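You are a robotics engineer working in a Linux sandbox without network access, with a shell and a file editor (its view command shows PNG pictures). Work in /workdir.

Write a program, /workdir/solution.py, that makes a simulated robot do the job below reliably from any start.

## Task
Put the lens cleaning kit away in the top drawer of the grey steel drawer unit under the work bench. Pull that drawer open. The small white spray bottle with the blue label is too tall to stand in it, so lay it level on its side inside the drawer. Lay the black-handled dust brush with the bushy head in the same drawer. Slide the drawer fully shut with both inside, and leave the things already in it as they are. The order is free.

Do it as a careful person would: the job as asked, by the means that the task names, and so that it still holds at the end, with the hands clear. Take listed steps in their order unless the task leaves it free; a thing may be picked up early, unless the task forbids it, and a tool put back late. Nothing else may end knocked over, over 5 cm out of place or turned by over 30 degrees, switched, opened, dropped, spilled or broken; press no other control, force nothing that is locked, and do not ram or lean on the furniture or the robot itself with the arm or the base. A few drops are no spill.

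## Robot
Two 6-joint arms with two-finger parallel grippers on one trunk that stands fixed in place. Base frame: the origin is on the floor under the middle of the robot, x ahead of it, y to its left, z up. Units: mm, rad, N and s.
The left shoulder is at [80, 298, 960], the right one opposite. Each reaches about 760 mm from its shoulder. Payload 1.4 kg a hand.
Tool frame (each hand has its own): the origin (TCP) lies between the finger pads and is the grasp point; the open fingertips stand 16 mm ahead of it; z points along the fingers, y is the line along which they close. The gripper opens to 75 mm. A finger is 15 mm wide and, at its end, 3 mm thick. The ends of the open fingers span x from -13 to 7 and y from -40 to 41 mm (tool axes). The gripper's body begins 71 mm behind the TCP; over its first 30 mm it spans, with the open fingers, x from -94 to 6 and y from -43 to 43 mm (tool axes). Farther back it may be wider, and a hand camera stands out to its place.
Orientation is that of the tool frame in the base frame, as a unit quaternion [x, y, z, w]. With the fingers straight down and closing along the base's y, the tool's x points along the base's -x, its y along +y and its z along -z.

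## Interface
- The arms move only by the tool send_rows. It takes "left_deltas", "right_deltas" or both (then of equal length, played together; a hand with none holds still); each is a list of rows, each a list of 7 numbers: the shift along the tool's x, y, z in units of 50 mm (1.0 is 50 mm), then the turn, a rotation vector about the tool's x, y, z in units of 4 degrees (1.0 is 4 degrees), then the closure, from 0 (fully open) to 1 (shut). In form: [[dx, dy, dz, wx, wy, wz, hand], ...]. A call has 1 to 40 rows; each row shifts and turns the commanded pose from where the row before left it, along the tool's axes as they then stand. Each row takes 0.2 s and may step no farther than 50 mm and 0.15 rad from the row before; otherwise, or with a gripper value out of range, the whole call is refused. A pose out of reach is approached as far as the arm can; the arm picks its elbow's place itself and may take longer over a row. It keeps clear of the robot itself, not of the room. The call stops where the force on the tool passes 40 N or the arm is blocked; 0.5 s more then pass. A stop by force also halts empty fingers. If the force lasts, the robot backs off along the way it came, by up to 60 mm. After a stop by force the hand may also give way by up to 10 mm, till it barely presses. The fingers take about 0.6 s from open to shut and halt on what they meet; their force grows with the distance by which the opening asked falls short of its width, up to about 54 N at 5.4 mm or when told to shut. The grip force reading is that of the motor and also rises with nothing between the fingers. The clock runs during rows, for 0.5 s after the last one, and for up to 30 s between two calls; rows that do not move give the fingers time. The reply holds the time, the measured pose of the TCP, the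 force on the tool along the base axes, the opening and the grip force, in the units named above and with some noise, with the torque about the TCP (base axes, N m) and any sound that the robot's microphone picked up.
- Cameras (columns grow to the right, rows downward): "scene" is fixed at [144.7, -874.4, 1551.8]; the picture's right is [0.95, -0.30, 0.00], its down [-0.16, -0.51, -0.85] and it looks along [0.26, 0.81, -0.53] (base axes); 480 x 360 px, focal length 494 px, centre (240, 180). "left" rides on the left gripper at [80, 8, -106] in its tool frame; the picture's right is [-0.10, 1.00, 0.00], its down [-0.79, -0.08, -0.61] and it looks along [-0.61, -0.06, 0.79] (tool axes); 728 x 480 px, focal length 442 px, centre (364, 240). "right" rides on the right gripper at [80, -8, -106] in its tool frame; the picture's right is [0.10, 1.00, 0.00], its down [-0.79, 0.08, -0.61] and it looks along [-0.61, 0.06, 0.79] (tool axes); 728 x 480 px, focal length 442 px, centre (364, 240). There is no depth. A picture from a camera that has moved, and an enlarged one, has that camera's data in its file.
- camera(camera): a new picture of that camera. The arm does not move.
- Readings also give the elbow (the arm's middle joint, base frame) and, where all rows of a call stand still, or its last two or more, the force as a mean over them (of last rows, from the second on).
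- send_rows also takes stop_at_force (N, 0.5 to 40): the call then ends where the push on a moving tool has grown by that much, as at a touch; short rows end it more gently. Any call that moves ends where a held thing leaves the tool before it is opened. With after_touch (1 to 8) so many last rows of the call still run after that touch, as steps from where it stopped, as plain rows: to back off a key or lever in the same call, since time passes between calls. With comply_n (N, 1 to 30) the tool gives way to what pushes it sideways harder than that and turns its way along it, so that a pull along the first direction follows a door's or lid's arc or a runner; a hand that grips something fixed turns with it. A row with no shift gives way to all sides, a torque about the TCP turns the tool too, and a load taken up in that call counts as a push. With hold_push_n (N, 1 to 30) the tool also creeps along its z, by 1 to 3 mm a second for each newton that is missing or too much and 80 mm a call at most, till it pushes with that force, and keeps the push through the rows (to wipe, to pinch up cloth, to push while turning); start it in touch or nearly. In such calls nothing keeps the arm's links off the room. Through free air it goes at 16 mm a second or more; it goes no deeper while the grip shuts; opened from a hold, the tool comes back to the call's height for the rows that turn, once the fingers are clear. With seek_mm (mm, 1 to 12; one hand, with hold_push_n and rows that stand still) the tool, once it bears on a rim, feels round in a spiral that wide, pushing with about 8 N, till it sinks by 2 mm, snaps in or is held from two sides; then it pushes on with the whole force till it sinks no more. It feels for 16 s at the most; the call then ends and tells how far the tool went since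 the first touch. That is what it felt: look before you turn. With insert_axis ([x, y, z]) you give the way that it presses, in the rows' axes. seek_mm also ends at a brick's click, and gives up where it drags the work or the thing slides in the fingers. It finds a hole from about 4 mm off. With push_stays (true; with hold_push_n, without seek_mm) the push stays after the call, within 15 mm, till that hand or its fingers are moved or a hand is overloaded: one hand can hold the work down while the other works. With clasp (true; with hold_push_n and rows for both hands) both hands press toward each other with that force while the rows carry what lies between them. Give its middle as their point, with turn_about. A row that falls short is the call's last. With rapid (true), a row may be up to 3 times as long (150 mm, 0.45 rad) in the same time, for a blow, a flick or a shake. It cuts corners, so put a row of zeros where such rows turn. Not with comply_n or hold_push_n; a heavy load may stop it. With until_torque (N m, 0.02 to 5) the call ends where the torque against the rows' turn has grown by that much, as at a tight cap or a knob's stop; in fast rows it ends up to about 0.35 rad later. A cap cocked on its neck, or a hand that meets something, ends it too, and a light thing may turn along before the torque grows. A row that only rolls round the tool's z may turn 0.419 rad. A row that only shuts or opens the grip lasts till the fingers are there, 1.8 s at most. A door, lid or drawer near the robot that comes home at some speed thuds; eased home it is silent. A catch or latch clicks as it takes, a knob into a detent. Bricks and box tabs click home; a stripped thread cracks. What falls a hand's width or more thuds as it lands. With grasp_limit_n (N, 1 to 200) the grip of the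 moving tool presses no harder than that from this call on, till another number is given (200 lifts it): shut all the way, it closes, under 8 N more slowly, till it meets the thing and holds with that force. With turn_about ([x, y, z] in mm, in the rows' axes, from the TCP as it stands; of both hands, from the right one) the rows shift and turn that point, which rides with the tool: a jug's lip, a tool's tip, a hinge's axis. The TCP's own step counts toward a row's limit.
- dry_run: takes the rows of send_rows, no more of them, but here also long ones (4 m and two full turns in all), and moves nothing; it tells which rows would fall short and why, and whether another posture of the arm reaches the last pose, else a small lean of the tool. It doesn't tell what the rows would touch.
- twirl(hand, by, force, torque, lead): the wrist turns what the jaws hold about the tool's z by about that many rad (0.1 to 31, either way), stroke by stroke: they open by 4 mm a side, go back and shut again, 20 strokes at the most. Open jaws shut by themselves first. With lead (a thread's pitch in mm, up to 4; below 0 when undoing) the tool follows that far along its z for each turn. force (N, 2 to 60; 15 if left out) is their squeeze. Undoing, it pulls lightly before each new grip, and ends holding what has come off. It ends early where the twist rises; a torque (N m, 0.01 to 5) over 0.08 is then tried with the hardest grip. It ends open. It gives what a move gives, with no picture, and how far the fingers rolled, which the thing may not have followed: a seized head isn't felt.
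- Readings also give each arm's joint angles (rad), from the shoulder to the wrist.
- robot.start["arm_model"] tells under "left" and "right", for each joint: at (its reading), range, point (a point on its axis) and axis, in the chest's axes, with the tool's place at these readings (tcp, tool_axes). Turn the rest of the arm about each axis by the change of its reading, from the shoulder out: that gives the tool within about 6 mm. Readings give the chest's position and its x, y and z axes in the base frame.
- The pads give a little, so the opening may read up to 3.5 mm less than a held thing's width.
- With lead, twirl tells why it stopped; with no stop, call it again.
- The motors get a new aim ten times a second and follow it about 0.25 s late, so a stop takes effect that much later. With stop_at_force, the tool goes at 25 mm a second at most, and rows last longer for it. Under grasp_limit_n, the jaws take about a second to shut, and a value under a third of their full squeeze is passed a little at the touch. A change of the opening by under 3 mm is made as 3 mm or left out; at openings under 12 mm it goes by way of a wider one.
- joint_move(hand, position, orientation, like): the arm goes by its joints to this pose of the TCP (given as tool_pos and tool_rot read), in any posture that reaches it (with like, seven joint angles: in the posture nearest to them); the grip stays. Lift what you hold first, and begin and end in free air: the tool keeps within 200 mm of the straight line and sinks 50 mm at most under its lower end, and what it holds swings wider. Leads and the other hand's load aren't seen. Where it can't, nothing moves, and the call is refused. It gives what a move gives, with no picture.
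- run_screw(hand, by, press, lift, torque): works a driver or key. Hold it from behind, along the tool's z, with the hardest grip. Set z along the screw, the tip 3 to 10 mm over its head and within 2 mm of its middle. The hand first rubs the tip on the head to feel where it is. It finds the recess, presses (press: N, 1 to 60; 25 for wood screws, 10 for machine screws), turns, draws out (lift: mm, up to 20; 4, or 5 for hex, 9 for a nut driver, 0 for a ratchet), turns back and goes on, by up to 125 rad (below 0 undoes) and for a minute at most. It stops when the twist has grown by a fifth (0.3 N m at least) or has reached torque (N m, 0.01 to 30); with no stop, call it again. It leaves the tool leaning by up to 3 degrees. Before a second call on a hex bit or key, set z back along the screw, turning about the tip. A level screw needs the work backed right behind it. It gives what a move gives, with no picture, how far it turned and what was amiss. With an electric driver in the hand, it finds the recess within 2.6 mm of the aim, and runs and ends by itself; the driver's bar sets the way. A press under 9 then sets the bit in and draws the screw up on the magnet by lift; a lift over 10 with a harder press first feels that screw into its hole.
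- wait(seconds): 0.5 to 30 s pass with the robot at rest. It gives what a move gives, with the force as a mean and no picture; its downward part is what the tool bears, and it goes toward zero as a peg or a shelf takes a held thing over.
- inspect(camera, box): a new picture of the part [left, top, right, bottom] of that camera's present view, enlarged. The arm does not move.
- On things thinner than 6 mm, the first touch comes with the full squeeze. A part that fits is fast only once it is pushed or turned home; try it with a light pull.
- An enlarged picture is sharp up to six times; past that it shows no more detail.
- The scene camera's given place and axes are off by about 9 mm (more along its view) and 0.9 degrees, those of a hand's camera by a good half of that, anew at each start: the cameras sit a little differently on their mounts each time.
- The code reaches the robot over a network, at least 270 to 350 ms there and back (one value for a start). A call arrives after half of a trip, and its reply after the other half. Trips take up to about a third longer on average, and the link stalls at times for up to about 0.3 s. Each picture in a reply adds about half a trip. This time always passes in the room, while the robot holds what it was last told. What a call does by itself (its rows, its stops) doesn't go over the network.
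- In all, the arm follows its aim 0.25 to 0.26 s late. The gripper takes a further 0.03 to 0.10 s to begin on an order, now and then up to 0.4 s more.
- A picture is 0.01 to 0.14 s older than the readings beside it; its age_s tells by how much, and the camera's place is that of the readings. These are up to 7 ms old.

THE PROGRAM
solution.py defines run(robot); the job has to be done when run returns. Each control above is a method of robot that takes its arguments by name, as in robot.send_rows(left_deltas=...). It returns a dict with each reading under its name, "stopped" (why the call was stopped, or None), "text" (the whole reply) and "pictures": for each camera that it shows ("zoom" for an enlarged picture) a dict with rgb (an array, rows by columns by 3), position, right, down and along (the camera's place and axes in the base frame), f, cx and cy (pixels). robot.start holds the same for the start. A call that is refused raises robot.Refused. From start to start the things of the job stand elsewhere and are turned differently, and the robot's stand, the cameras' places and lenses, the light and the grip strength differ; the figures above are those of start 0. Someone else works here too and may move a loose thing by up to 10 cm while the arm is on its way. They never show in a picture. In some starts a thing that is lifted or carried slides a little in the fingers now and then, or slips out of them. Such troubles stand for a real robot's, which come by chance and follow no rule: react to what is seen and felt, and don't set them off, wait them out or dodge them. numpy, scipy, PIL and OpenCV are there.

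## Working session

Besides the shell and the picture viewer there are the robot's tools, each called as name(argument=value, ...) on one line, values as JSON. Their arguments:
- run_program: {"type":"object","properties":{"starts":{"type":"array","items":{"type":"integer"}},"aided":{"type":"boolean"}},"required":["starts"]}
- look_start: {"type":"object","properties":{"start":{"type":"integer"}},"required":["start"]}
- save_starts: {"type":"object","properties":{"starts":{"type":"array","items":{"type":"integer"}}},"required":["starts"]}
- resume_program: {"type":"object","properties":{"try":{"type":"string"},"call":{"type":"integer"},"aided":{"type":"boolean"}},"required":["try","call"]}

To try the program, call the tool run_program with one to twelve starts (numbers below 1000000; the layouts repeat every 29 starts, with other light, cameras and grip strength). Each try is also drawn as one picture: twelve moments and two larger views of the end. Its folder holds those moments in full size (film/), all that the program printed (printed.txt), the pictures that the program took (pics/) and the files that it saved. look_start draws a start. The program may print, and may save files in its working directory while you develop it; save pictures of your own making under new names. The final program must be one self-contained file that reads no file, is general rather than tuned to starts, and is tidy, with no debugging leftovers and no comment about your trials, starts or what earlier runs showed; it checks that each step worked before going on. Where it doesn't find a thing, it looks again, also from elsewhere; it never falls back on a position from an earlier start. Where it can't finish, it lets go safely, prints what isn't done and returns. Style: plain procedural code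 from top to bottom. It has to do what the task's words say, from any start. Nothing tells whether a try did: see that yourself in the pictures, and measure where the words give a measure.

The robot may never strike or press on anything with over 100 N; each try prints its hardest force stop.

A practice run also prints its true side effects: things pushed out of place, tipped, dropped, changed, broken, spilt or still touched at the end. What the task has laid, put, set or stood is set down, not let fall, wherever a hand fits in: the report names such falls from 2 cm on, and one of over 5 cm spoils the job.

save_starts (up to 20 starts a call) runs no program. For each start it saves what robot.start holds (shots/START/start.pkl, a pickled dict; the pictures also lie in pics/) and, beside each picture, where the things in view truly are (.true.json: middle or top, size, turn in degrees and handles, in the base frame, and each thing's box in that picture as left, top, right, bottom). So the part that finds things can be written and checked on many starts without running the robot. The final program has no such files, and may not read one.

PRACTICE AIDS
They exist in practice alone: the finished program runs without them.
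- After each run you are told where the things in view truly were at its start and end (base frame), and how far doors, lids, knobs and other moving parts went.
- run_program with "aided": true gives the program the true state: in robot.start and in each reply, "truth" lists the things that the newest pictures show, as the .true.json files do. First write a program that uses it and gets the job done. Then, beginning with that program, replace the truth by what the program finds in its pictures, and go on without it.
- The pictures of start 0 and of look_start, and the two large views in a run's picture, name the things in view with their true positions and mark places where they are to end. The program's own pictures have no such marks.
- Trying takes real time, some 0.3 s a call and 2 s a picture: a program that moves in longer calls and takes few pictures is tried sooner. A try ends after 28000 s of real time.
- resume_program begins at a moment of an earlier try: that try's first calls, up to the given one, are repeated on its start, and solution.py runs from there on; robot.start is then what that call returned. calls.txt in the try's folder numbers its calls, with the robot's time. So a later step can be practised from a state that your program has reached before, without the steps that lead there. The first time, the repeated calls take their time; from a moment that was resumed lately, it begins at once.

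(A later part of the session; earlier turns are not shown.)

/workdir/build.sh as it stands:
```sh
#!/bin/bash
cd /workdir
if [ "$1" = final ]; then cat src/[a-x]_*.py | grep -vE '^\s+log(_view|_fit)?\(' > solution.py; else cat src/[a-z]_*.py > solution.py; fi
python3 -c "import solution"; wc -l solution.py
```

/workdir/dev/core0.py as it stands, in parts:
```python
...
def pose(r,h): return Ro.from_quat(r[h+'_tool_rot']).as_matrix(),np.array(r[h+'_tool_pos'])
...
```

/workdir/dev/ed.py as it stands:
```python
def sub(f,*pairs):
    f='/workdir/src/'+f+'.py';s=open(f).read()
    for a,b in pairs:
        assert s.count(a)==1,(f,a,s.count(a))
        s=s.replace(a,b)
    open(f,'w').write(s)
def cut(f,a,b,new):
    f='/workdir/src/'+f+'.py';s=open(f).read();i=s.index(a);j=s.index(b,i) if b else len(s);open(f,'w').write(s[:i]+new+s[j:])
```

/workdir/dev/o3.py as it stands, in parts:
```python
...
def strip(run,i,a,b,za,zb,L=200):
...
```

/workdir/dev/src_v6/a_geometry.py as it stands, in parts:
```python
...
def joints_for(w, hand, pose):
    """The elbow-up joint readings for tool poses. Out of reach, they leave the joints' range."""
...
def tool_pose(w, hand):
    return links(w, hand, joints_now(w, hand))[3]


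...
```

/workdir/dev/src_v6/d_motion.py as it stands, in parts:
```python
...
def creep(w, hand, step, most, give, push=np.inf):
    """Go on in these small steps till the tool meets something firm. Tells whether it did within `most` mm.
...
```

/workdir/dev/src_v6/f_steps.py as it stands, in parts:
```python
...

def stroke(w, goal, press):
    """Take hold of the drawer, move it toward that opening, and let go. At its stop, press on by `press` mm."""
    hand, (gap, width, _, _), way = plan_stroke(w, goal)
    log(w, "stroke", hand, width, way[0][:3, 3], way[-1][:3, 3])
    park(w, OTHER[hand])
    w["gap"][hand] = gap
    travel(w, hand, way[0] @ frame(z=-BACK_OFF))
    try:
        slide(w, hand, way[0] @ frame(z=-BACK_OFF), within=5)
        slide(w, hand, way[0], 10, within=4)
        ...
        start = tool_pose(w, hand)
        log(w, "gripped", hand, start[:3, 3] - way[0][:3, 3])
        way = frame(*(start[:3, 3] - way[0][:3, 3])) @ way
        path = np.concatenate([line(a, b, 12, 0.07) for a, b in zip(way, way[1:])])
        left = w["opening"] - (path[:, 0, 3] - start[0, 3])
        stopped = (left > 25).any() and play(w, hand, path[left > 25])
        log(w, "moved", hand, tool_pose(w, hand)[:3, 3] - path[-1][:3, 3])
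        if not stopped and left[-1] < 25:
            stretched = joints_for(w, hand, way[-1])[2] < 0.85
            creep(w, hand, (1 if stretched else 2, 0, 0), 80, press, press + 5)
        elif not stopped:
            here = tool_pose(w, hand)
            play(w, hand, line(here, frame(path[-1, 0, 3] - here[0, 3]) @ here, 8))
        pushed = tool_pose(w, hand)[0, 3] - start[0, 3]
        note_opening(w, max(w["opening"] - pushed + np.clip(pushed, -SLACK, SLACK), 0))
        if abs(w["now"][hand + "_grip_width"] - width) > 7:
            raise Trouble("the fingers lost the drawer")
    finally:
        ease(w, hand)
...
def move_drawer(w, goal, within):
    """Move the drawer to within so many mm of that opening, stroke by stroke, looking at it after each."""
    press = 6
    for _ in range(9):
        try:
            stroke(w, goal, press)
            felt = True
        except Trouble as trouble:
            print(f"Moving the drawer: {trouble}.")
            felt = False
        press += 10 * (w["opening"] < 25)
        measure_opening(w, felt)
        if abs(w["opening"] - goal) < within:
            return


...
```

View /workdir/dev/a.png

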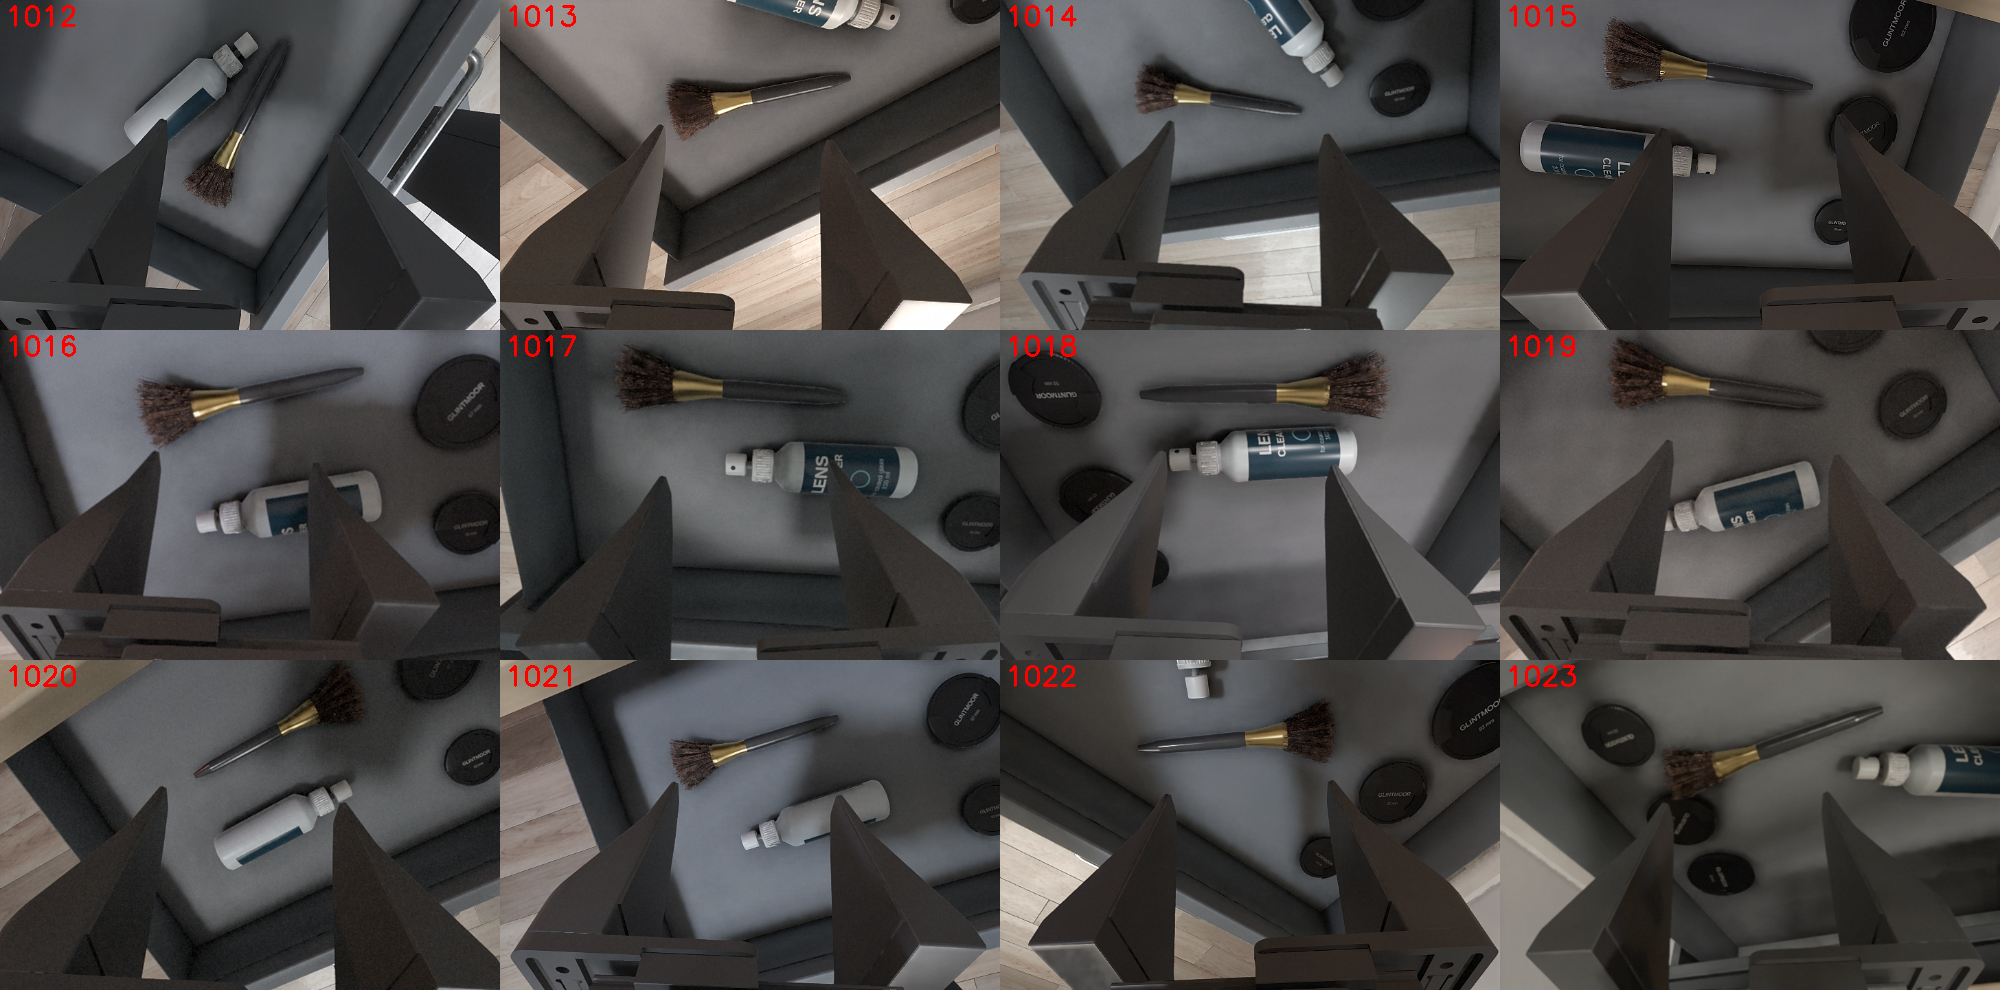

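run_program(starts=[1024,1025,1026,1027,1029,1030,1031,1033,1034,1035,1036,1040])

```text
start 1024: the program ran to its end; ended at 469 s after 216 calls; force stops 0; side effects: none; picture: runs/030_start1024/film.png
truly, at the start (base frame, mm): top drawer middle [661.0, 183.0, 560.0], slid to 0.0 (shut 0.0, open 380.0); lens cleaner spray middle [557.0, 17.0, 801.0], turned 128.0 degrees; dust brush middle [614.0, 128.0, 756.0], turned 172.0 degrees; lens cleaner pump head middle [557.0, 17.0, 875.0], slid to -0.0 (shut 0.0, open 5.0); ultra-wide lens front cap middle [262.0, 647.0, 799.0], turned -69.0 degrees; ultra-wide lens focus ring middle [262.0, 647.0, 787.0], turned to 0.0 degrees (shut 0.0, open 120.0); ultra-wide lens middle [262.0, 647.0, 771.0], turned -69.0 degrees; ultra-wide lens aperture ring middle [262.0, 647.0, 760.0], turned to 0.0 degrees (shut 0.0, open 51.0); wide-angle lens front cap middle [165.0, 745.0, 841.0], turned -24.0 degrees; reportage lens front cap middle [276.0, 762.0, 829.0], turned -36.0 degrees; right cupboard door middle [624.0, 502.0, 990.0], turned to 118.0 degrees (shut 0.0, open 128.0); reportage lens focus ring middle [276.0, 762.0, 799.0], turned to 0.0 degrees (shut 0.0, open 120.0); reportage lens middle [276.0, 762.0, 786.0], turned -36.0 degrees; rear lens cap middle [276.0, 762.0, 747.0], turned -36.0 degrees
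truly, at the end (base frame, mm): top drawer middle [661.0, 183.0, 560.0], slid to 0.1 (shut 0.0, open 380.0); lens cleaner spray middle [640.0, 138.0, 563.0], turned -134.0 degrees; dust brush middle [657.0, 224.0, 559.0], turned 136.0 degrees; right cupboard door middle [624.0, 502.0, 990.0], turned to 118.0 degrees (shut 0.0, open 128.0)
truly, parts that move: top drawer slides from 0 (shut) to 380 (open) mm: 0 at the start, 0 to 315.7 on the way, 0.1 at the end; lens cleaner pump head slides from 0 (shut) to 5 (open) mm: -0 at the start, -0 to -0 on the way, -0 at the end; ultra-wide lens focus ring turns from 0 (shut) to 120 (open) degrees: 0 at the start, 0 to 0 on the way, 0 at the end; ultra-wide lens aperture ring turns from 0 (shut) to 51 (open) degrees: 0 at the start, 0 to 0 on the way, 0 at the end; right cupboard door turns from 0 (shut) to 128 (open) degrees: 118 at the start, 118 to 118 on the way, 118 at the end; reportage lens focus ring turns from 0 (shut) to 120 (open) degrees: 0 at the start, 0 to 0 on the way, 0 at the end; second drawer slides from 0 (shut) to 380 (open) mm: 0 at the start, 0 to 0 on the way, 0 at the end; third drawer slides from 0 (shut) to 380 (open) mm: 0 at the start, 0 to 0 on the way, 0 at the end

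start 1025: the program ran to its end; ended at 516 s after 235 calls; force stops 0; side effects: none; picture: runs/030_start1025/film.png
truly, at the start (base frame, mm): top drawer middle [635.0, 170.0, 560.0], slid to 0.0 (shut 0.0, open 380.0); lens cleaner spray middle [426.0, 196.0, 801.0], turned -177.0 degrees; dust brush middle [562.0, 66.0, 756.0], turned 35.0 degrees; lens cleaner pump head middle [426.0, 196.0, 875.0], slid to -0.0 (shut 0.0, open 5.0); camera battery middle [621.0, 288.0, 750.0], turned -22.0 degrees; right cupboard door middle [585.0, 487.0, 990.0], turned to 118.0 degrees (shut 0.0, open 128.0); red card case lid middle [684.0, 350.0, 754.0], turned to -0.0 degrees (shut 0.0, open 125.0); red card case middle [684.0, 350.0, 746.0], turned -32.0 degrees; small lens hood middle [735.0, 198.0, 757.0], turned -32.0 degrees
truly, at the end (base frame, mm): top drawer middle [635.0, 170.0, 560.0], slid to -0.0 (shut 0.0, open 380.0); lens cleaner spray middle [614.0, 126.0, 563.0], turned -132.0 degrees; dust brush middle [505.0, 220.0, 555.0], turned -150.0 degrees; right cupboard door middle [585.0, 487.0, 990.0], turned to 118.0 degrees (shut 0.0, open 128.0)
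truly, parts that move: top drawer slides from 0 (shut) to 380 (open) mm: 0 at the start, 0 to 313.2 on the way, -0 at the end; lens cleaner pump head slides from 0 (shut) to 5 (open) mm: -0 at the start, -0 to -0 on the way, -0 at the end; right cupboard door turns from 0 (shut) to 128 (open) degrees: 118 at the start, 118 to 118 on the way, 118 at the end; red card case lid turns from 0 (shut) to 125 (open) degrees: -0 at the start, -0 to -0 on the way, -0 at the end; second drawer slides from 0 (shut) to 380 (open) mm: 0 at the start, 0 to 0 on the way, 0 at the end; third drawer slides from 0 (shut) to 380 (open) mm: 0 at the start, 0 to 0 on the way, 0 at the end; camera power dial turns from 0 (shut) to 45 (open) degrees: 0 at the start, 0 to 0 on the way, 0 at the end; camera battery door turns from 0 (shut) to 120 (open) degrees: 0 at the start, 0 to 0 on the way, 0 at the end

start 1026: the program ran to its end; ended at 474 s after 246 calls; force stops 0; side effects: none; picture: runs/030_start1026/film.png
truly, at the start (base frame, mm): top drawer middle [791.0, 83.0, 560.0], slid to 0.0 (shut 0.0, open 380.0); lens cleaner spray middle [721.0, 224.0, 801.0], turned 89.0 degrees; dust brush middle [694.0, 33.0, 756.0], turned -178.0 degrees; lens cleaner pump head middle [721.0, 224.0, 875.0], slid to -0.0 (shut 0.0, open 5.0)
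truly, at the end (base frame, mm): top drawer middle [791.0, 83.0, 560.0], slid to 0.1 (shut 0.0, open 380.0)
truly, parts that move: top drawer slides from 0 (shut) to 380 (open) mm: 0 at the start, 0 to 318.2 on the way, 0.1 at the end; lens cleaner pump head slides from 0 (shut) to 5 (open) mm: -0 at the start, -0 to -0 on the way, -0 at the end; second drawer slides from 0 (shut) to 380 (open) mm: 0 at the start, 0 to 0 on the way, 0 at the end; third drawer slides from 0 (shut) to 380 (open) mm: 0 at the start, 0 to 0 on the way, 0 at the end; red card case lid turns from 0 (shut) to 125 (open) degrees: -0 at the start, -0 to -0 on the way, -0 at the end; cupboard wing latch turns from 0 (shut) to 90 (open) degrees: 90 at the start, 90 to 90 on the way, 90 at the end; right cupboard door turns from 0 (shut) to 128 (open) degrees: 118 at the start, 118 to 118 on the way, 118 at the end; camera power dial turns from 0 (shut) to 45 (open) degrees: 0 at the start, 0 to 0 on the way, 0 at the end

start 1027: the program ran to its end; ended at 451 s after 213 calls; force stops 0; side effects: none; picture: runs/030_start1027/film.png
truly, at the start (base frame, mm): top drawer middle [688.0, -146.0, 560.0], slid to 0.0 (shut 0.0, open 380.0); lens cleaner spray middle [694.0, 138.0, 801.0], turned 12.0 degrees; dust brush middle [480.0, -233.0, 756.0], turned 54.0 degrees; gear log book middle [639.0, -421.0, 746.0], turned -135.0 degrees; lens cleaner pump head middle [694.0, 138.0, 875.0], slid to -0.0 (shut 0.0, open 5.0); pen middle [682.0, -310.0, 745.0], turned -47.0 degrees
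truly, at the end (base frame, mm): top drawer middle [688.0, -146.0, 560.0], slid to 0.0 (shut 0.0, open 380.0)
truly, parts that move: top drawer slides from 0 (shut) to 380 (open) mm: 0 at the start, 0 to 316.1 on the way, 0 at the end; lens cleaner pump head slides from 0 (shut) to 5 (open) mm: -0 at the start, -0 to -0 on the way, -0 at the end; second drawer slides from 0 (shut) to 380 (open) mm: 0 at the start, 0 to 0 on the way, 0 at the end; third drawer slides from 0 (shut) to 380 (open) mm: 0 at the start, 0 to 0 on the way, 0 at the end; red card case lid turns from 0 (shut) to 125 (open) degrees: -0 at the start, -0 to -0 on the way, -0 at the end; cupboard wing latch turns from 0 (shut) to 90 (open) degrees: 90 at the start, 90 to 90 on the way, 90 at the end; camera battery door turns from 0 (shut) to 120 (open) degrees: 0 at the start, 0 to 0 on the way, 0 at the end; shutter button slides from 0 (shut) to 2 (open) mm: -0 at the start, -0 to -0 on the way, -0 at the end

start 1029: the program ran to its end; ended at 492 s after 214 calls; force stops 0; side effects: none; picture: runs/030_start1029/film.png
truly, at the start (base frame, mm): top drawer middle [647.0, 194.0, 560.0], slid to 0.0 (shut 0.0, open 380.0); lens cleaner spray middle [495.0, 203.0, 801.0], turned -31.0 degrees; dust brush middle [581.0, 82.0, 756.0], turned -66.0 degrees; lens cleaner pump head middle [495.0, 203.0, 875.0], slid to -0.0 (shut 0.0, open 5.0); camera battery middle [646.0, 314.0, 750.0], turned -28.0 degrees; right cupboard door middle [631.0, 515.0, 990.0], turned to 118.0 degrees (shut 0.0, open 128.0); small lens hood middle [749.0, 212.0, 757.0], turned -38.0 degrees; red card case lid middle [714.0, 369.0, 754.0], turned to -0.0 degrees (shut 0.0, open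 125.0); red card case middle [714.0, 369.0, 746.0], turned -38.0 degrees
truly, at the end (base frame, mm): top drawer middle [646.0, 194.0, 560.0], slid to 0.0 (shut 0.0, open 380.0); lens cleaner spray middle [633.0, 165.0, 563.0], turned -162.0 degrees; dust brush middle [566.0, 180.0, 559.0], turned -71.0 degrees
truly, parts that move: top drawer slides from 0 (shut) to 380 (open) mm: 0 at the start, 0 to 276.9 on the way, 0 at the end; lens cleaner pump head slides from 0 (shut) to 5 (open) mm: -0 at the start, -0 to -0 on the way, -0 at the end; right cupboard door turns from 0 (shut) to 128 (open) degrees: 118 at the start, 118 to 118 on the way, 118 at the end; red card case lid turns from 0 (shut) to 125 (open) degrees: -0 at the start, -0 to -0 on the way, -0 at the end; second drawer slides from 0 (shut) to 380 (open) mm: 0 at the start, 0 to 0 on the way, 0 at the end; third drawer slides from 0 (shut) to 380 (open) mm: 0 at the start, 0 to 0 on the way, 0 at the end; camera power dial turns from 0 (shut) to 45 (open) degrees: 0 at the start, 0 to 0 on the way, 0 at the end; shutter button slides from 0 (shut) to 2 (open) mm: -0 at the start, -0 to -0 on the way, -0 at the end

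start 1030: the program ran to its end; ended at 915 s after 504 calls; force stops 0; side effects: none; picture: runs/030_start1030/film.png
truly, at the start (base frame, mm): top drawer middle [704.0, -275.0, 560.0], slid to 0.0 (shut 0.0, open 380.0); lens cleaner spray middle [749.0, -98.0, 801.0], turned 146.0 degrees; dust brush middle [533.0, -191.0, 756.0], turned -153.0 degrees; gear log book middle [640.0, -547.0, 746.0], turned -138.0 degrees
truly, at the end (base frame, mm): top drawer middle [684.0, -255.0, 560.0], slid to 27.6 (shut 0.0, open 380.0); lens cleaner spray middle [650.0, -285.0, 563.0], turned -158.0 degrees; dust brush middle [671.0, -198.0, 559.0], turned 110.0 degrees
truly, parts that move: top drawer slides from 0 (shut) to 380 (open) mm: 0 at the start, 0 to 315.2 on the way, 27.6 at the end; lens cleaner pump head slides from 0 (shut) to 5 (open) mm: -0 at the start, -0 to -0 on the way, -0 at the end; second drawer slides from 0 (shut) to 380 (open) mm: 0 at the start, 0 to 0 on the way, 0 at the end; third drawer slides from 0 (shut) to 380 (open) mm: 0 at the start, 0 to 0 on the way, 0 at the end; red card case lid turns from 0 (shut) to 125 (open) degrees: -0 at the start, -0 to -0 on the way, -0 at the end; cupboard wing latch turns from 0 (shut) to 90 (open) degrees: 90 at the start, 90 to 90 on the way, 90 at the end; right cupboard door turns from 0 (shut) to 128 (open) degrees: 118 at the start, 118 to 118 on the way, 118 at the end; camera power dial turns from 0 (shut) to 45 (open) degrees: 0 at the start, 0 to 0 on the way, 0 at the end
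Putting the spray bottle away: the right arm was stopped (stopped in row 7 (right hand): the held thing left the tool).
Putting the spray bottle away: no hand can reach the spray bottle.
Giving up: the drawer doesn't shut. Not done: shutting the drawer on both things.

start 1031: the program ran to its end; ended at 511 s after 251 calls; force stops 0; side effects: none; picture: runs/030_start1031/film.png
truly, at the start (base frame, mm): top drawer middle [394.0, 636.0, 560.0], slid to 0.0 (shut 0.0, open 380.0); lens cleaner spray middle [279.0, 579.0, 801.0], turned -33.0 degrees; dust brush middle [471.0, 484.0, 756.0], turned 85.0 degrees; lens cleaner pump head middle [279.0, 579.0, 875.0], slid to -0.0 (shut 0.0, open 5.0)
truly, at the end (base frame, mm): top drawer middle [394.0, 635.0, 560.0], slid to 0.4 (shut 0.0, open 380.0); reportage lens front cap middle [-281.0, 804.0, 829.0], turned 6.0 degrees; ultra-wide lens front cap middle [-214.0, 710.0, 799.0], turned -27.0 degrees; ultra-wide lens focus ring middle [-214.0, 710.0, 787.0], turned to 0.0 degrees (shut 0.0, open 120.0); reportage lens focus ring middle [-281.0, 804.0, 799.0], turned to 0.0 degrees (shut 0.0, open 120.0); wide-angle lens middle [-352.0, 716.0, 792.0], turned 18.0 degrees; ultra-wide lens middle [-214.0, 710.0, 771.0], turned -27.0 degrees; reportage lens middle [-281.0, 804.0, 786.0], turned 6.0 degrees; ultra-wide lens aperture ring middle [-214.0, 710.0, 760.0], turned to 0.0 degrees (shut 0.0, open 51.0); rear lens cap middle [-214.0, 710.0, 747.0], turned -27.0 degrees; left cupboard door middle [-463.0, 1011.0, 990.0], turned to 0.0 degrees (shut 0.0, open 125.0)
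truly, parts that move: top drawer slides from 0 (shut) to 380 (open) mm: 0 at the start, 0 to 312.1 on the way, 0.4 at the end; lens cleaner pump head slides from 0 (shut) to 5 (open) mm: -0 at the start, -0 to -0 on the way, -0 at the end; second drawer slides from 0 (shut) to 380 (open) mm: 0 at the start, 0 to 0 on the way, 0 at the end; third drawer slides from 0 (shut) to 380 (open) mm: 0 at the start, 0 to 0 on the way, 0 at the end; right cupboard door turns from 0 (shut) to 128 (open) degrees: 118 at the start, 118 to 118 on the way, 118 at the end; ultra-wide lens focus ring turns from 0 (shut) to 120 (open) degrees: 0 at the start, 0 to 0 on the way, 0 at the end; reportage lens focus ring turns from 0 (shut) to 120 (open) degrees: 0 at the start, 0 to 0 on the way, 0 at the end; ultra-wide lens aperture ring turns from 0 (shut) to 51 (open) degrees: 0 at the start, 0 to 0 on the way, 0 at the end
Putting the dust brush away: the dust brush isn't between the fingers.

start 1033: the program ran to its end; ended at 426 s after 220 calls; force stops 0; side effects: none; picture: runs/030_start1033/film.png
truly, at the start (base frame, mm): top drawer middle [719.0, -286.0, 560.0], slid to 0.0 (shut 0.0, open 380.0); lens cleaner spray middle [734.0, -113.0, 801.0], turned -56.0 degrees; dust brush middle [636.0, -240.0, 756.0], turned -140.0 degrees; gear log book middle [621.0, -547.0, 746.0], turned -145.0 degrees; pen middle [683.0, -446.0, 745.0], turned -57.0 degrees
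truly, at the end (base frame, mm): top drawer middle [719.0, -286.0, 560.0], slid to 0.1 (shut 0.0, open 380.0)
truly, parts that move: top drawer slides from 0 (shut) to 380 (open) mm: 0 at the start, 0 to 315.7 on the way, 0.1 at the end; lens cleaner pump head slides from 0 (shut) to 5 (open) mm: -0 at the start, -0 to -0 on the way, -0 at the end; second drawer slides from 0 (shut) to 380 (open) mm: 0 at the start, 0 to 0 on the way, 0 at the end; third drawer slides from 0 (shut) to 380 (open) mm: 0 at the start, 0 to 0 on the way, 0 at the end; red card case lid turns from 0 (shut) to 125 (open) degrees: -0 at the start, -0 to -0 on the way, -0 at the end; shutter button slides from 0 (shut) to 2 (open) mm: -0 at the start, -0 to -0 on the way, -0 at the end; camera power dial turns from 0 (shut) to 45 (open) degrees: 0 at the start, 0 to 0 on the way, 0 at the end; right cupboard door turns from 0 (shut) to 128 (open) degrees: 118 at the start, 118 to 118 on the way, 118 at the end

start 1034: the program ran to its end; ended at 535 s after 266 calls; force stops 0; side effects: none; picture: runs/030_start1034/film.png
truly, at the start (base frame, mm): top drawer middle [712.0, 279.0, 560.0], slid to 0.0 (shut 0.0, open 380.0); lens cleaner spray middle [579.0, 182.0, 801.0], turned 159.0 degrees; dust brush middle [701.0, 22.0, 756.0], turned 99.0 degrees; ultra-wide lens front cap middle [332.0, 759.0, 799.0], turned -72.0 degrees; ultra-wide lens focus ring middle [332.0, 759.0, 787.0], turned to 0.0 degrees (shut 0.0, open 120.0); ultra-wide lens middle [332.0, 759.0, 771.0], turned -72.0 degrees; ultra-wide lens aperture ring middle [332.0, 759.0, 760.0], turned to 0.0 degrees (shut 0.0, open 51.0); rear lens cap middle [332.0, 759.0, 747.0], turned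 -72.0 degrees; wide-angle lens front cap middle [239.0, 861.0, 841.0], turned -27.0 degrees; lens cleaner pump head middle [579.0, 182.0, 875.0], slid to -0.0 (shut 0.0, open 5.0); wide-angle lens focus ring middle [239.0, 861.0, 804.0], turned to 0.0 degrees (shut 0.0, open 120.0); wide-angle lens middle [239.0, 861.0, 792.0], turned -27.0 degrees; reportage lens front cap middle [351.0, 873.0, 829.0], turned -39.0 degrees
truly, at the end (base frame, mm): top drawer middle [711.0, 279.0, 560.0], slid to 0.3 (shut 0.0, open 380.0); lens cleaner spray middle [688.0, 267.0, 563.0], turned -115.0 degrees; dust brush middle [635.0, 387.0, 558.0], turned -133.0 degrees
truly, parts that move: top drawer slides from 0 (shut) to 380 (open) mm: 0 at the start, 0 to 313.5 on the way, 0.3 at the end; ultra-wide lens focus ring turns from 0 (shut) to 120 (open) degrees: 0 at the start, 0 to 0 on the way, 0 at the end; ultra-wide lens aperture ring turns from 0 (shut) to 51 (open) degrees: 0 at the start, 0 to 0 on the way, 0 at the end; lens cleaner pump head slides from 0 (shut) to 5 (open) mm: -0 at the start, -0 to -0 on the way, -0 at the end; wide-angle lens focus ring turns from 0 (shut) to 120 (open) degrees: 0 at the start, 0 to 0 on the way, 0 at the end; right cupboard door turns from 0 (shut) to 128 (open) degrees: 118 at the start, 118 to 118 on the way, 118 at the end; reportage lens focus ring turns from 0 (shut) to 120 (open) degrees: 0 at the start, 0 to 0 on the way, 0 at the end; second drawer slides from 0 (shut) to 380 (open) mm: 0 at the start, 0 to 0 on the way, 0 at the end

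start 1035: the program ran to its end; ended at 456 s after 209 calls; force stops 0; side effects: none; picture: runs/030_start1035/film.png
truly, at the start (base frame, mm): top drawer middle [688.0, 202.0, 560.0], slid to 0.0 (shut 0.0, open 380.0); lens cleaner spray middle [614.0, 196.0, 801.0], turned 110.0 degrees; dust brush middle [621.0, 53.0, 756.0], turned -115.0 degrees; ultra-wide lens front cap middle [241.0, 620.0, 799.0], turned -63.0 degrees; ultra-wide lens focus ring middle [241.0, 620.0, 787.0], turned to 0.0 degrees (shut 0.0, open 120.0); ultra-wide lens middle [241.0, 620.0, 771.0], turned -63.0 degrees; ultra-wide lens aperture ring middle [241.0, 620.0, 760.0], turned to 0.0 degrees (shut 0.0, open 51.0); rear lens cap middle [241.0, 620.0, 747.0], turned -63.0 degrees; wide-angle lens middle [134.0, 707.0, 792.0], turned -18.0 degrees; right cupboard door middle [617.0, 515.0, 990.0], turned to 118.0 degrees (shut 0.0, open 128.0); rear lens cap middle [134.0, 707.0, 747.0], turned -18.0 degrees; cupboard wing latch middle [598.0, 377.0, 1172.0], turned to 90.0 degrees (shut 0.0, open 90.0)
truly, at the end (base frame, mm): top drawer middle [688.0, 202.0, 560.0], slid to 0.0 (shut 0.0, open 380.0); lens cleaner spray middle [673.0, 152.0, 563.0], turned -128.0 degrees; dust brush middle [655.0, 235.0, 559.0], turned -40.0 degrees; cupboard wing latch middle [598.0, 377.0, 1172.0], turned to 90.0 degrees (shut 0.0, open 90.0); right cupboard door middle [617.0, 515.0, 990.0], turned to 118.0 degrees (shut 0.0, open 128.0)
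truly, parts that move: top drawer slides from 0 (shut) to 380 (open) mm: 0 at the start, 0 to 312.7 on the way, 0 at the end; ultra-wide lens focus ring turns from 0 (shut) to 120 (open) degrees: 0 at the start, 0 to 0 on the way, 0 at the end; ultra-wide lens aperture ring turns from 0 (shut) to 51 (open) degrees: 0 at the start, 0 to 0 on the way, 0 at the end; right cupboard door turns from 0 (shut) to 128 (open) degrees: 118 at the start, 118 to 118 on the way, 118 at the end; cupboard wing latch turns from 0 (shut) to 90 (open) degrees: 90 at the start, 90 to 90 on the way, 90 at the end; lens cleaner pump head slides from 0 (shut) to 5 (open) mm: -0 at the start, -0 to -0 on the way, -0 at the end; second drawer slides from 0 (shut) to 380 (open) mm: 0 at the start, 0 to 0 on the way, 0 at the end; third drawer slides from 0 (shut) to 380 (open) mm: 0 at the start, 0 to 0 on the way, 0 at the end

start 1036: the program ran to its end; ended at 440 s after 207 calls; force stops 0; side effects: none; picture: runs/030_start1036/film.png
truly, at the start (base frame, mm): top drawer middle [706.0, 219.0, 560.0], slid to 0.0 (shut 0.0, open 380.0); lens cleaner spray middle [461.0, 223.0, 801.0], turned 140.0 degrees; dust brush middle [645.0, 86.0, 756.0], turned 118.0 degrees; ultra-wide lens front cap middle [284.0, 662.0, 799.0], turned -66.0 degrees; ultra-wide lens focus ring middle [284.0, 662.0, 787.0], turned to 0.0 degrees (shut 0.0, open 120.0); ultra-wide lens middle [284.0, 662.0, 771.0], turned -66.0 degrees; ultra-wide lens aperture ring middle [284.0, 662.0, 760.0], turned to 0.0 degrees (shut 0.0, open 51.0); right cupboard door middle [653.0, 536.0, 990.0], turned to 118.0 degrees (shut 0.0, open 128.0); lens cleaner pump head middle [461.0, 223.0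, 875.0], slid to -0.0 (shut 0.0, open 5.0)
truly, at the end (base frame, mm): top drawer middle [706.0, 219.0, 560.0], slid to 0.2 (shut 0.0, open 380.0); lens cleaner spray middle [677.0, 172.0, 563.0], turned -132.0 degrees; dust brush middle [691.0, 242.0, 559.0], turned 140.0 degrees; right cupboard door middle [653.0, 536.0, 990.0], turned to 118.0 degrees (shut 0.0, open 128.0)
truly, parts that move: top drawer slides from 0 (shut) to 380 (open) mm: 0 at the start, 0 to 313.3 on the way, 0.2 at the end; ultra-wide lens focus ring turns from 0 (shut) to 120 (open) degrees: 0 at the start, 0 to 0 on the way, 0 at the end; ultra-wide lens aperture ring turns from 0 (shut) to 51 (open) degrees: 0 at the start, 0 to 0 on the way, 0 at the end; right cupboard door turns from 0 (shut) to 128 (open) degrees: 118 at the start, 118 to 118 on the way, 118 at the end; lens cleaner pump head slides from 0 (shut) to 5 (open) mm: -0 at the start, -0 to -0 on the way, -0 at the end; second drawer slides from 0 (shut) to 380 (open) mm: 0 at the start, 0 to 0 on the way, 0 at the end; third drawer slides from 0 (shut) to 380 (open) mm: 0 at the start, 0 to 0 on the way, 0 at the end; red card case lid turns from 0 (shut) to 125 (open) degrees: -0 at the start, -0 to -0 on the way, -0 at the end

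start 1040: the program ran to its end; ended at 584 s after 275 calls; force stops 0; side effects: none; picture: runs/030_start1040/film.png
truly, at the start (base frame, mm): top drawer middle [748.0, 23.0, 560.0], slid to 0.0 (shut 0.0, open 380.0); lens cleaner spray middle [594.0, 128.0, 801.0], turned 91.0 degrees; dust brush middle [594.0, -79.0, 756.0], turned -127.0 degrees; lens cleaner pump head middle [594.0, 128.0, 875.0], slid to -0.0 (shut 0.0, open 5.0)
truly, at the end (base frame, mm): top drawer middle [748.0, 23.0, 560.0], slid to 0.1 (shut 0.0, open 380.0)
truly, parts that move: top drawer slides from 0 (shut) to 380 (open) mm: 0 at the start, 0 to 315.7 on the way, 0.1 at the end; lens cleaner pump head slides from 0 (shut) to 5 (open) mm: -0 at the start, -0 to -0 on the way, -0 at the end; second drawer slides from 0 (shut) to 380 (open) mm: 0 at the start, 0 to 0 on the way, 0 at the end; third drawer slides from 0 (shut) to 380 (open) mm: 0 at the start, 0 to 0 on the way, 0 at the end; red card case lid turns from 0 (shut) to 125 (open) degrees: -0 at the start, -0 to -0 on the way, -0 at the end; camera battery door turns from 0 (shut) to 120 (open) degrees: 0 at the start, 0 to 0 on the way, 0 at the end; camera power dial turns from 0 (shut) to 45 (open) degrees: 0 at the start, 0 to 0 on the way, 0 at the end; right cupboard door turns from 0 (shut) to 128 (open) degrees: 118 at the start, 118 to 118 on the way, 118 at the end
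```

View /workdir/runs/030_start1030/film.png

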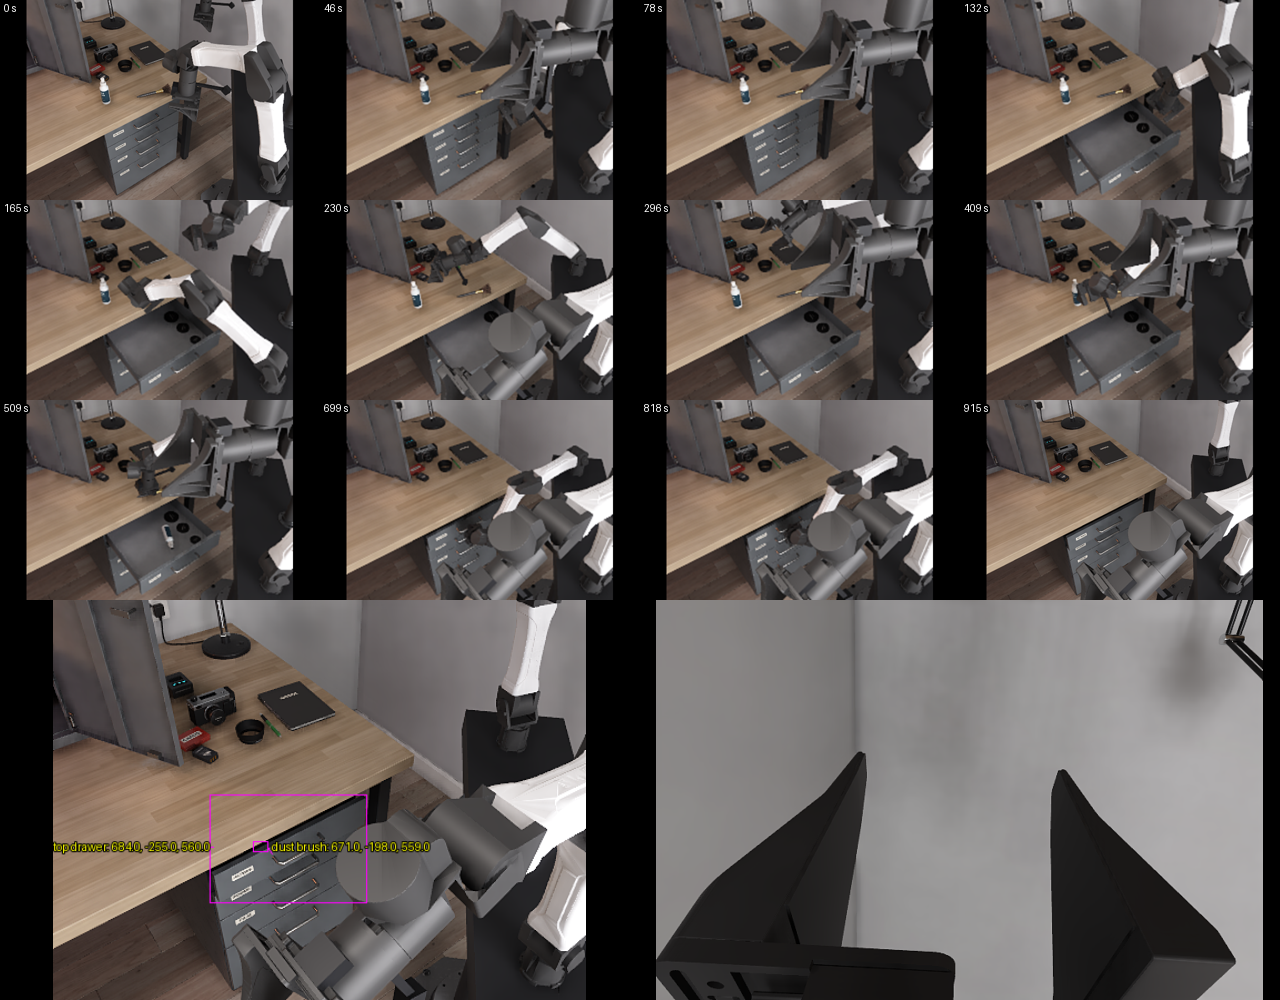

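```bash
cd /workdir && python3 - <<'E'
import glob,cv2,numpy as np
d='runs/030_start1030'
L=[l.split() for l in open(d+'/calls.txt') if l.strip() and l.split()[0].isdigit()]
print([(l[0],l[1]) for l in L if l[-1]=='camera'])
P=sorted(glob.glob(d+'/pics/*.png'));C=[l for l in L if l[-1]=='camera']
ims=[]
for p,c in list(zip(P[3:],C))[-12:]:
    im=cv2.imread(p);im=cv2.resize((255*(im/255)**0.75).astype(np.uint8),(500,330));cv2.putText(im,c[0]+' '+p.split('_')[-1],(5,25),0,0.9,(0,0,255),2);ims.append(im)
cv2.imwrite('/workdir/dev/a.png',np.vstack([np.hstack(ims[i:i+4]) for i in range(0,len(ims),4)]))
E
```

```text
[('3', '8.1'), ('6', '15.3'), ('9', '21.6'), ('12', '28.9'), ('17', '46.2'), ('20', '51.8'), ('23', '59.5'), ('26', '67.0'), ('48', '125.9'), ('51', '132.7'), ('54', '138.1'), ('57', '147.1'), ('60', '155.7'), ('63', '161.8'), ('68', '176.4'), ('72', '184.3'), ('105', '239.0'), ('108', '247.3'), ('113', '260.7'), ('116', '267.5'), ('119', '276.6'), ('122', '286.9'), ('127', '299.9'), ('130', '306.1'), ('134', '315.2'), ('137', '323.2'), ('141', '332.9'), ('186', '399.6'), ('190', '409.2'), ('231', '475.9'), ('234', '482.7'), ('238', '490.7'), ('284', '567.1'), ('313', '628.5'), ('339', '676.0'), ('363', '709.5'), ('387', '742.7'), ('407', '770.6'), ('431', '803.0'), ('454', '835.5'), ('478', '869.9'), ('501', '903.0')]
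```

View /workdir/dev/a.png

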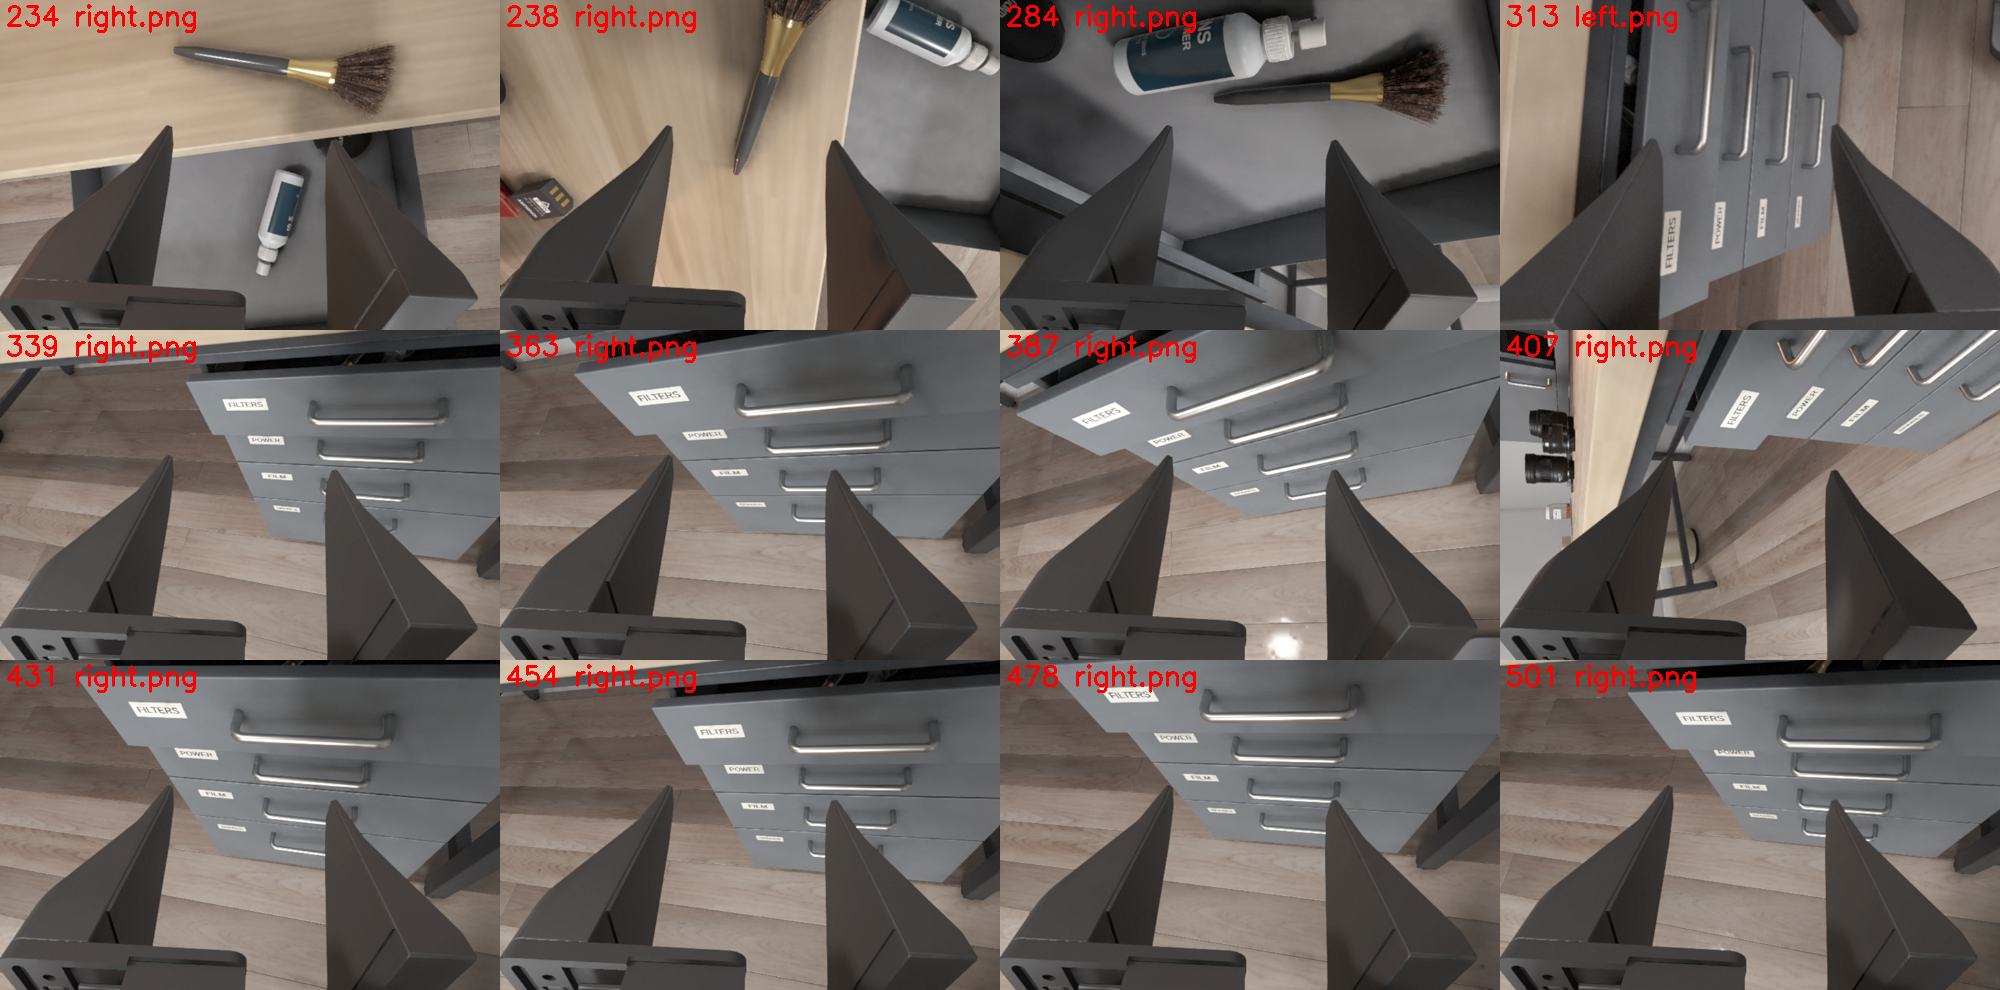

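```bash
cd /workdir/dev && python3 - <<'E'
from ed import *
sub('f_steps',("""            stretched = joints_for(w, hand, way[-1])[2] < 0.85
            creep(w, hand, (1 if stretched else 2, 0, 0), 80, press, press + 5)
""","""            ease_home(w, hand, way[-1], press)
"""),
("""def stroke(w, goal, press):
""",'''def ease_home(w, hand, home, press):
    """Push the held drawer the last bit, till it halts with the tool at about that pose.

    A halt well short of it may be the runners' friction or a catch, so it is tested by pressing on a little.
    """
    stretched = joints_for(w, hand, home)[2] < 0.85
    for _ in range(3):
        creep(w, hand, (1 if stretched else 2, 0, 0), 80, press, press + 5)
        if w["now"]["stopped"] or tool_pose(w, hand)[0, 3] > home[0, 3] - 8:
            return


def stroke(w, goal, press):
'''),
("""press += 10 * (w["opening"] < 25)""","""press += 10 * (w["opening"] < 100)"""))
E
cd .. && ./build.sh; grep -h " moved " runs/026*/log.txt runs/019*/log.txt | sed 's/.*F \[ *//' | awk '{printf "%s ",$1}'; echo; grep -h " eased " runs/026*/log.txt runs/019*/log.txt runs/018*/log.txt| awk '$4<100{printf "%s ",$4}'
```

```text
1713 solution.py
4.4 -6.2 4.8 -5.8 4.9 -6.7 10.7 -4.5 4.5 -5.7 3.9 -7.2 12.5 10.4 -5.4 -6.4 4.8 -8.9 3.5 6.3 4.6 -4.1 -8.7 3.4 -1.4 5. -7.2 3.9 7.9 -5.9 -5.6 3.2 -7.3 4.8 -4.7 5.3 7.3 -10.1 -6.5 5.2 4.7 5.1 4.9 -10. -5.1 3.7 -5.2 3.5 -7.3 5.4 -3.8 4.8 6.1 -8.5 -5.5 3.7 -7.4 5. -8.6 
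0 0 1.9 0.7 1.5 2.2 7.0 2.0 10.2 2.2 1.6 4.0 1.4 0.4 4.1 6.5 3.0 0.6 3.4 6.7 0 0.7 3.6 0 0.6 0 9.1 0 0.1 3.5 1.2 1.3 3.1 0.3 
```

run_program(starts=[1030,1008], aided=true)

```text
start 1030: the program ran to its end; ended at 462 s after 236 calls; force stops 0; side effects: none; picture: runs/031_start1030/film.png
truly, at the start (base frame, mm): top drawer middle [704.0, -275.0, 560.0], slid to 0.0 (shut 0.0, open 380.0); lens cleaner spray middle [749.0, -98.0, 801.0], turned 146.0 degrees; dust brush middle [533.0, -191.0, 756.0], turned -153.0 degrees; gear log book middle [640.0, -547.0, 746.0], turned -138.0 degrees
truly, at the end (base frame, mm): top drawer middle [704.0, -274.0, 560.0], slid to 0.4 (shut 0.0, open 380.0)
truly, parts that move: top drawer slides from 0 (shut) to 380 (open) mm: 0 at the start, 0 to 314.2 on the way, 0.4 at the end; lens cleaner pump head slides from 0 (shut) to 5 (open) mm: -0 at the start, -0 to -0 on the way, -0 at the end; second drawer slides from 0 (shut) to 380 (open) mm: 0 at the start, 0 to 0 on the way, 0 at the end; third drawer slides from 0 (shut) to 380 (open) mm: 0 at the start, 0 to 0 on the way, 0 at the end; red card case lid turns from 0 (shut) to 125 (open) degrees: -0 at the start, -0 to -0 on the way, -0 at the end; cupboard wing latch turns from 0 (shut) to 90 (open) degrees: 90 at the start, 90 to 90 on the way, 90 at the end; camera battery door turns from 0 (shut) to 120 (open) degrees: 0 at the start, 0 to 0 on the way, 0 at the end; right cupboard door turns from 0 (shut) to 128 (open) degrees: 118 at the start, 118 to 118 on the way, 118 at the end

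start 1008: the program ran to its end; ended at 563 s after 268 calls; force stops 0; side effects: none; picture: runs/031_start1008/film.png
truly, at the start (base frame, mm): top drawer middle [230.0, 693.0, 560.0], slid to 0.0 (shut 0.0, open 380.0); lens cleaner spray middle [267.0, 510.0, 801.0], turned -39.0 degrees; dust brush middle [365.0, 621.0, 756.0], turned 1.0 degrees; lens cleaner pump head middle [267.0, 510.0, 875.0], slid to -0.0 (shut 0.0, open 5.0); camera battery middle [111.0, 692.0, 750.0], turned 62.0 degrees; right cupboard door middle [-91.0, 678.0, 990.0], turned to 118.0 degrees (shut 0.0, open 128.0); red card case lid middle [56.0, 761.0, 754.0], turned to -0.0 degrees (shut 0.0, open 125.0); small lens hood middle [213.0, 795.0, 757.0], turned 52.0 degrees; red card case middle [56.0, 761.0, 746.0], turned 52.0 degrees; camera lens cap middle [113.0, 836.0, 772.0], turned 42.0 degrees; pen middle [258.0, 854.0, 745.0], turned 126.0 degrees; compact camera middle [87.0, 870.0, 775.0], turned 42.0 degrees; camera battery door middle [130.0, 927.0, 777.0], turned to 0.0 degrees (shut 0.0, open 120.0)
truly, at the end (base frame, mm): top drawer middle [230.0, 693.0, 560.0], slid to 0.0 (shut 0.0, open 380.0)
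truly, parts that move: top drawer slides from 0 (shut) to 380 (open) mm: 0 at the start, 0 to 314.4 on the way, 0 at the end; lens cleaner pump head slides from 0 (shut) to 5 (open) mm: -0 at the start, -0 to -0 on the way, -0 at the end; right cupboard door turns from 0 (shut) to 128 (open) degrees: 118 at the start, 118 to 118 on the way, 118 at the end; red card case lid turns from 0 (shut) to 125 (open) degrees: -0 at the start, -0 to -0 on the way, -0 at the end; camera battery door turns from 0 (shut) to 120 (open) degrees: 0 at the start, 0 to 0 on the way, 0 at the end; second drawer slides from 0 (shut) to 380 (open) mm: 0 at the start, 0 to 0 on the way, 0 at the end; ultra-wide lens focus ring turns from 0 (shut) to 120 (open) degrees: 0 at the start, 0 to 0 on the way, 0 at the end; ultra-wide lens aperture ring turns from 0 (shut) to 51 (open) degrees: 0 at the start, 0 to 0 on the way, 0 at the end
```

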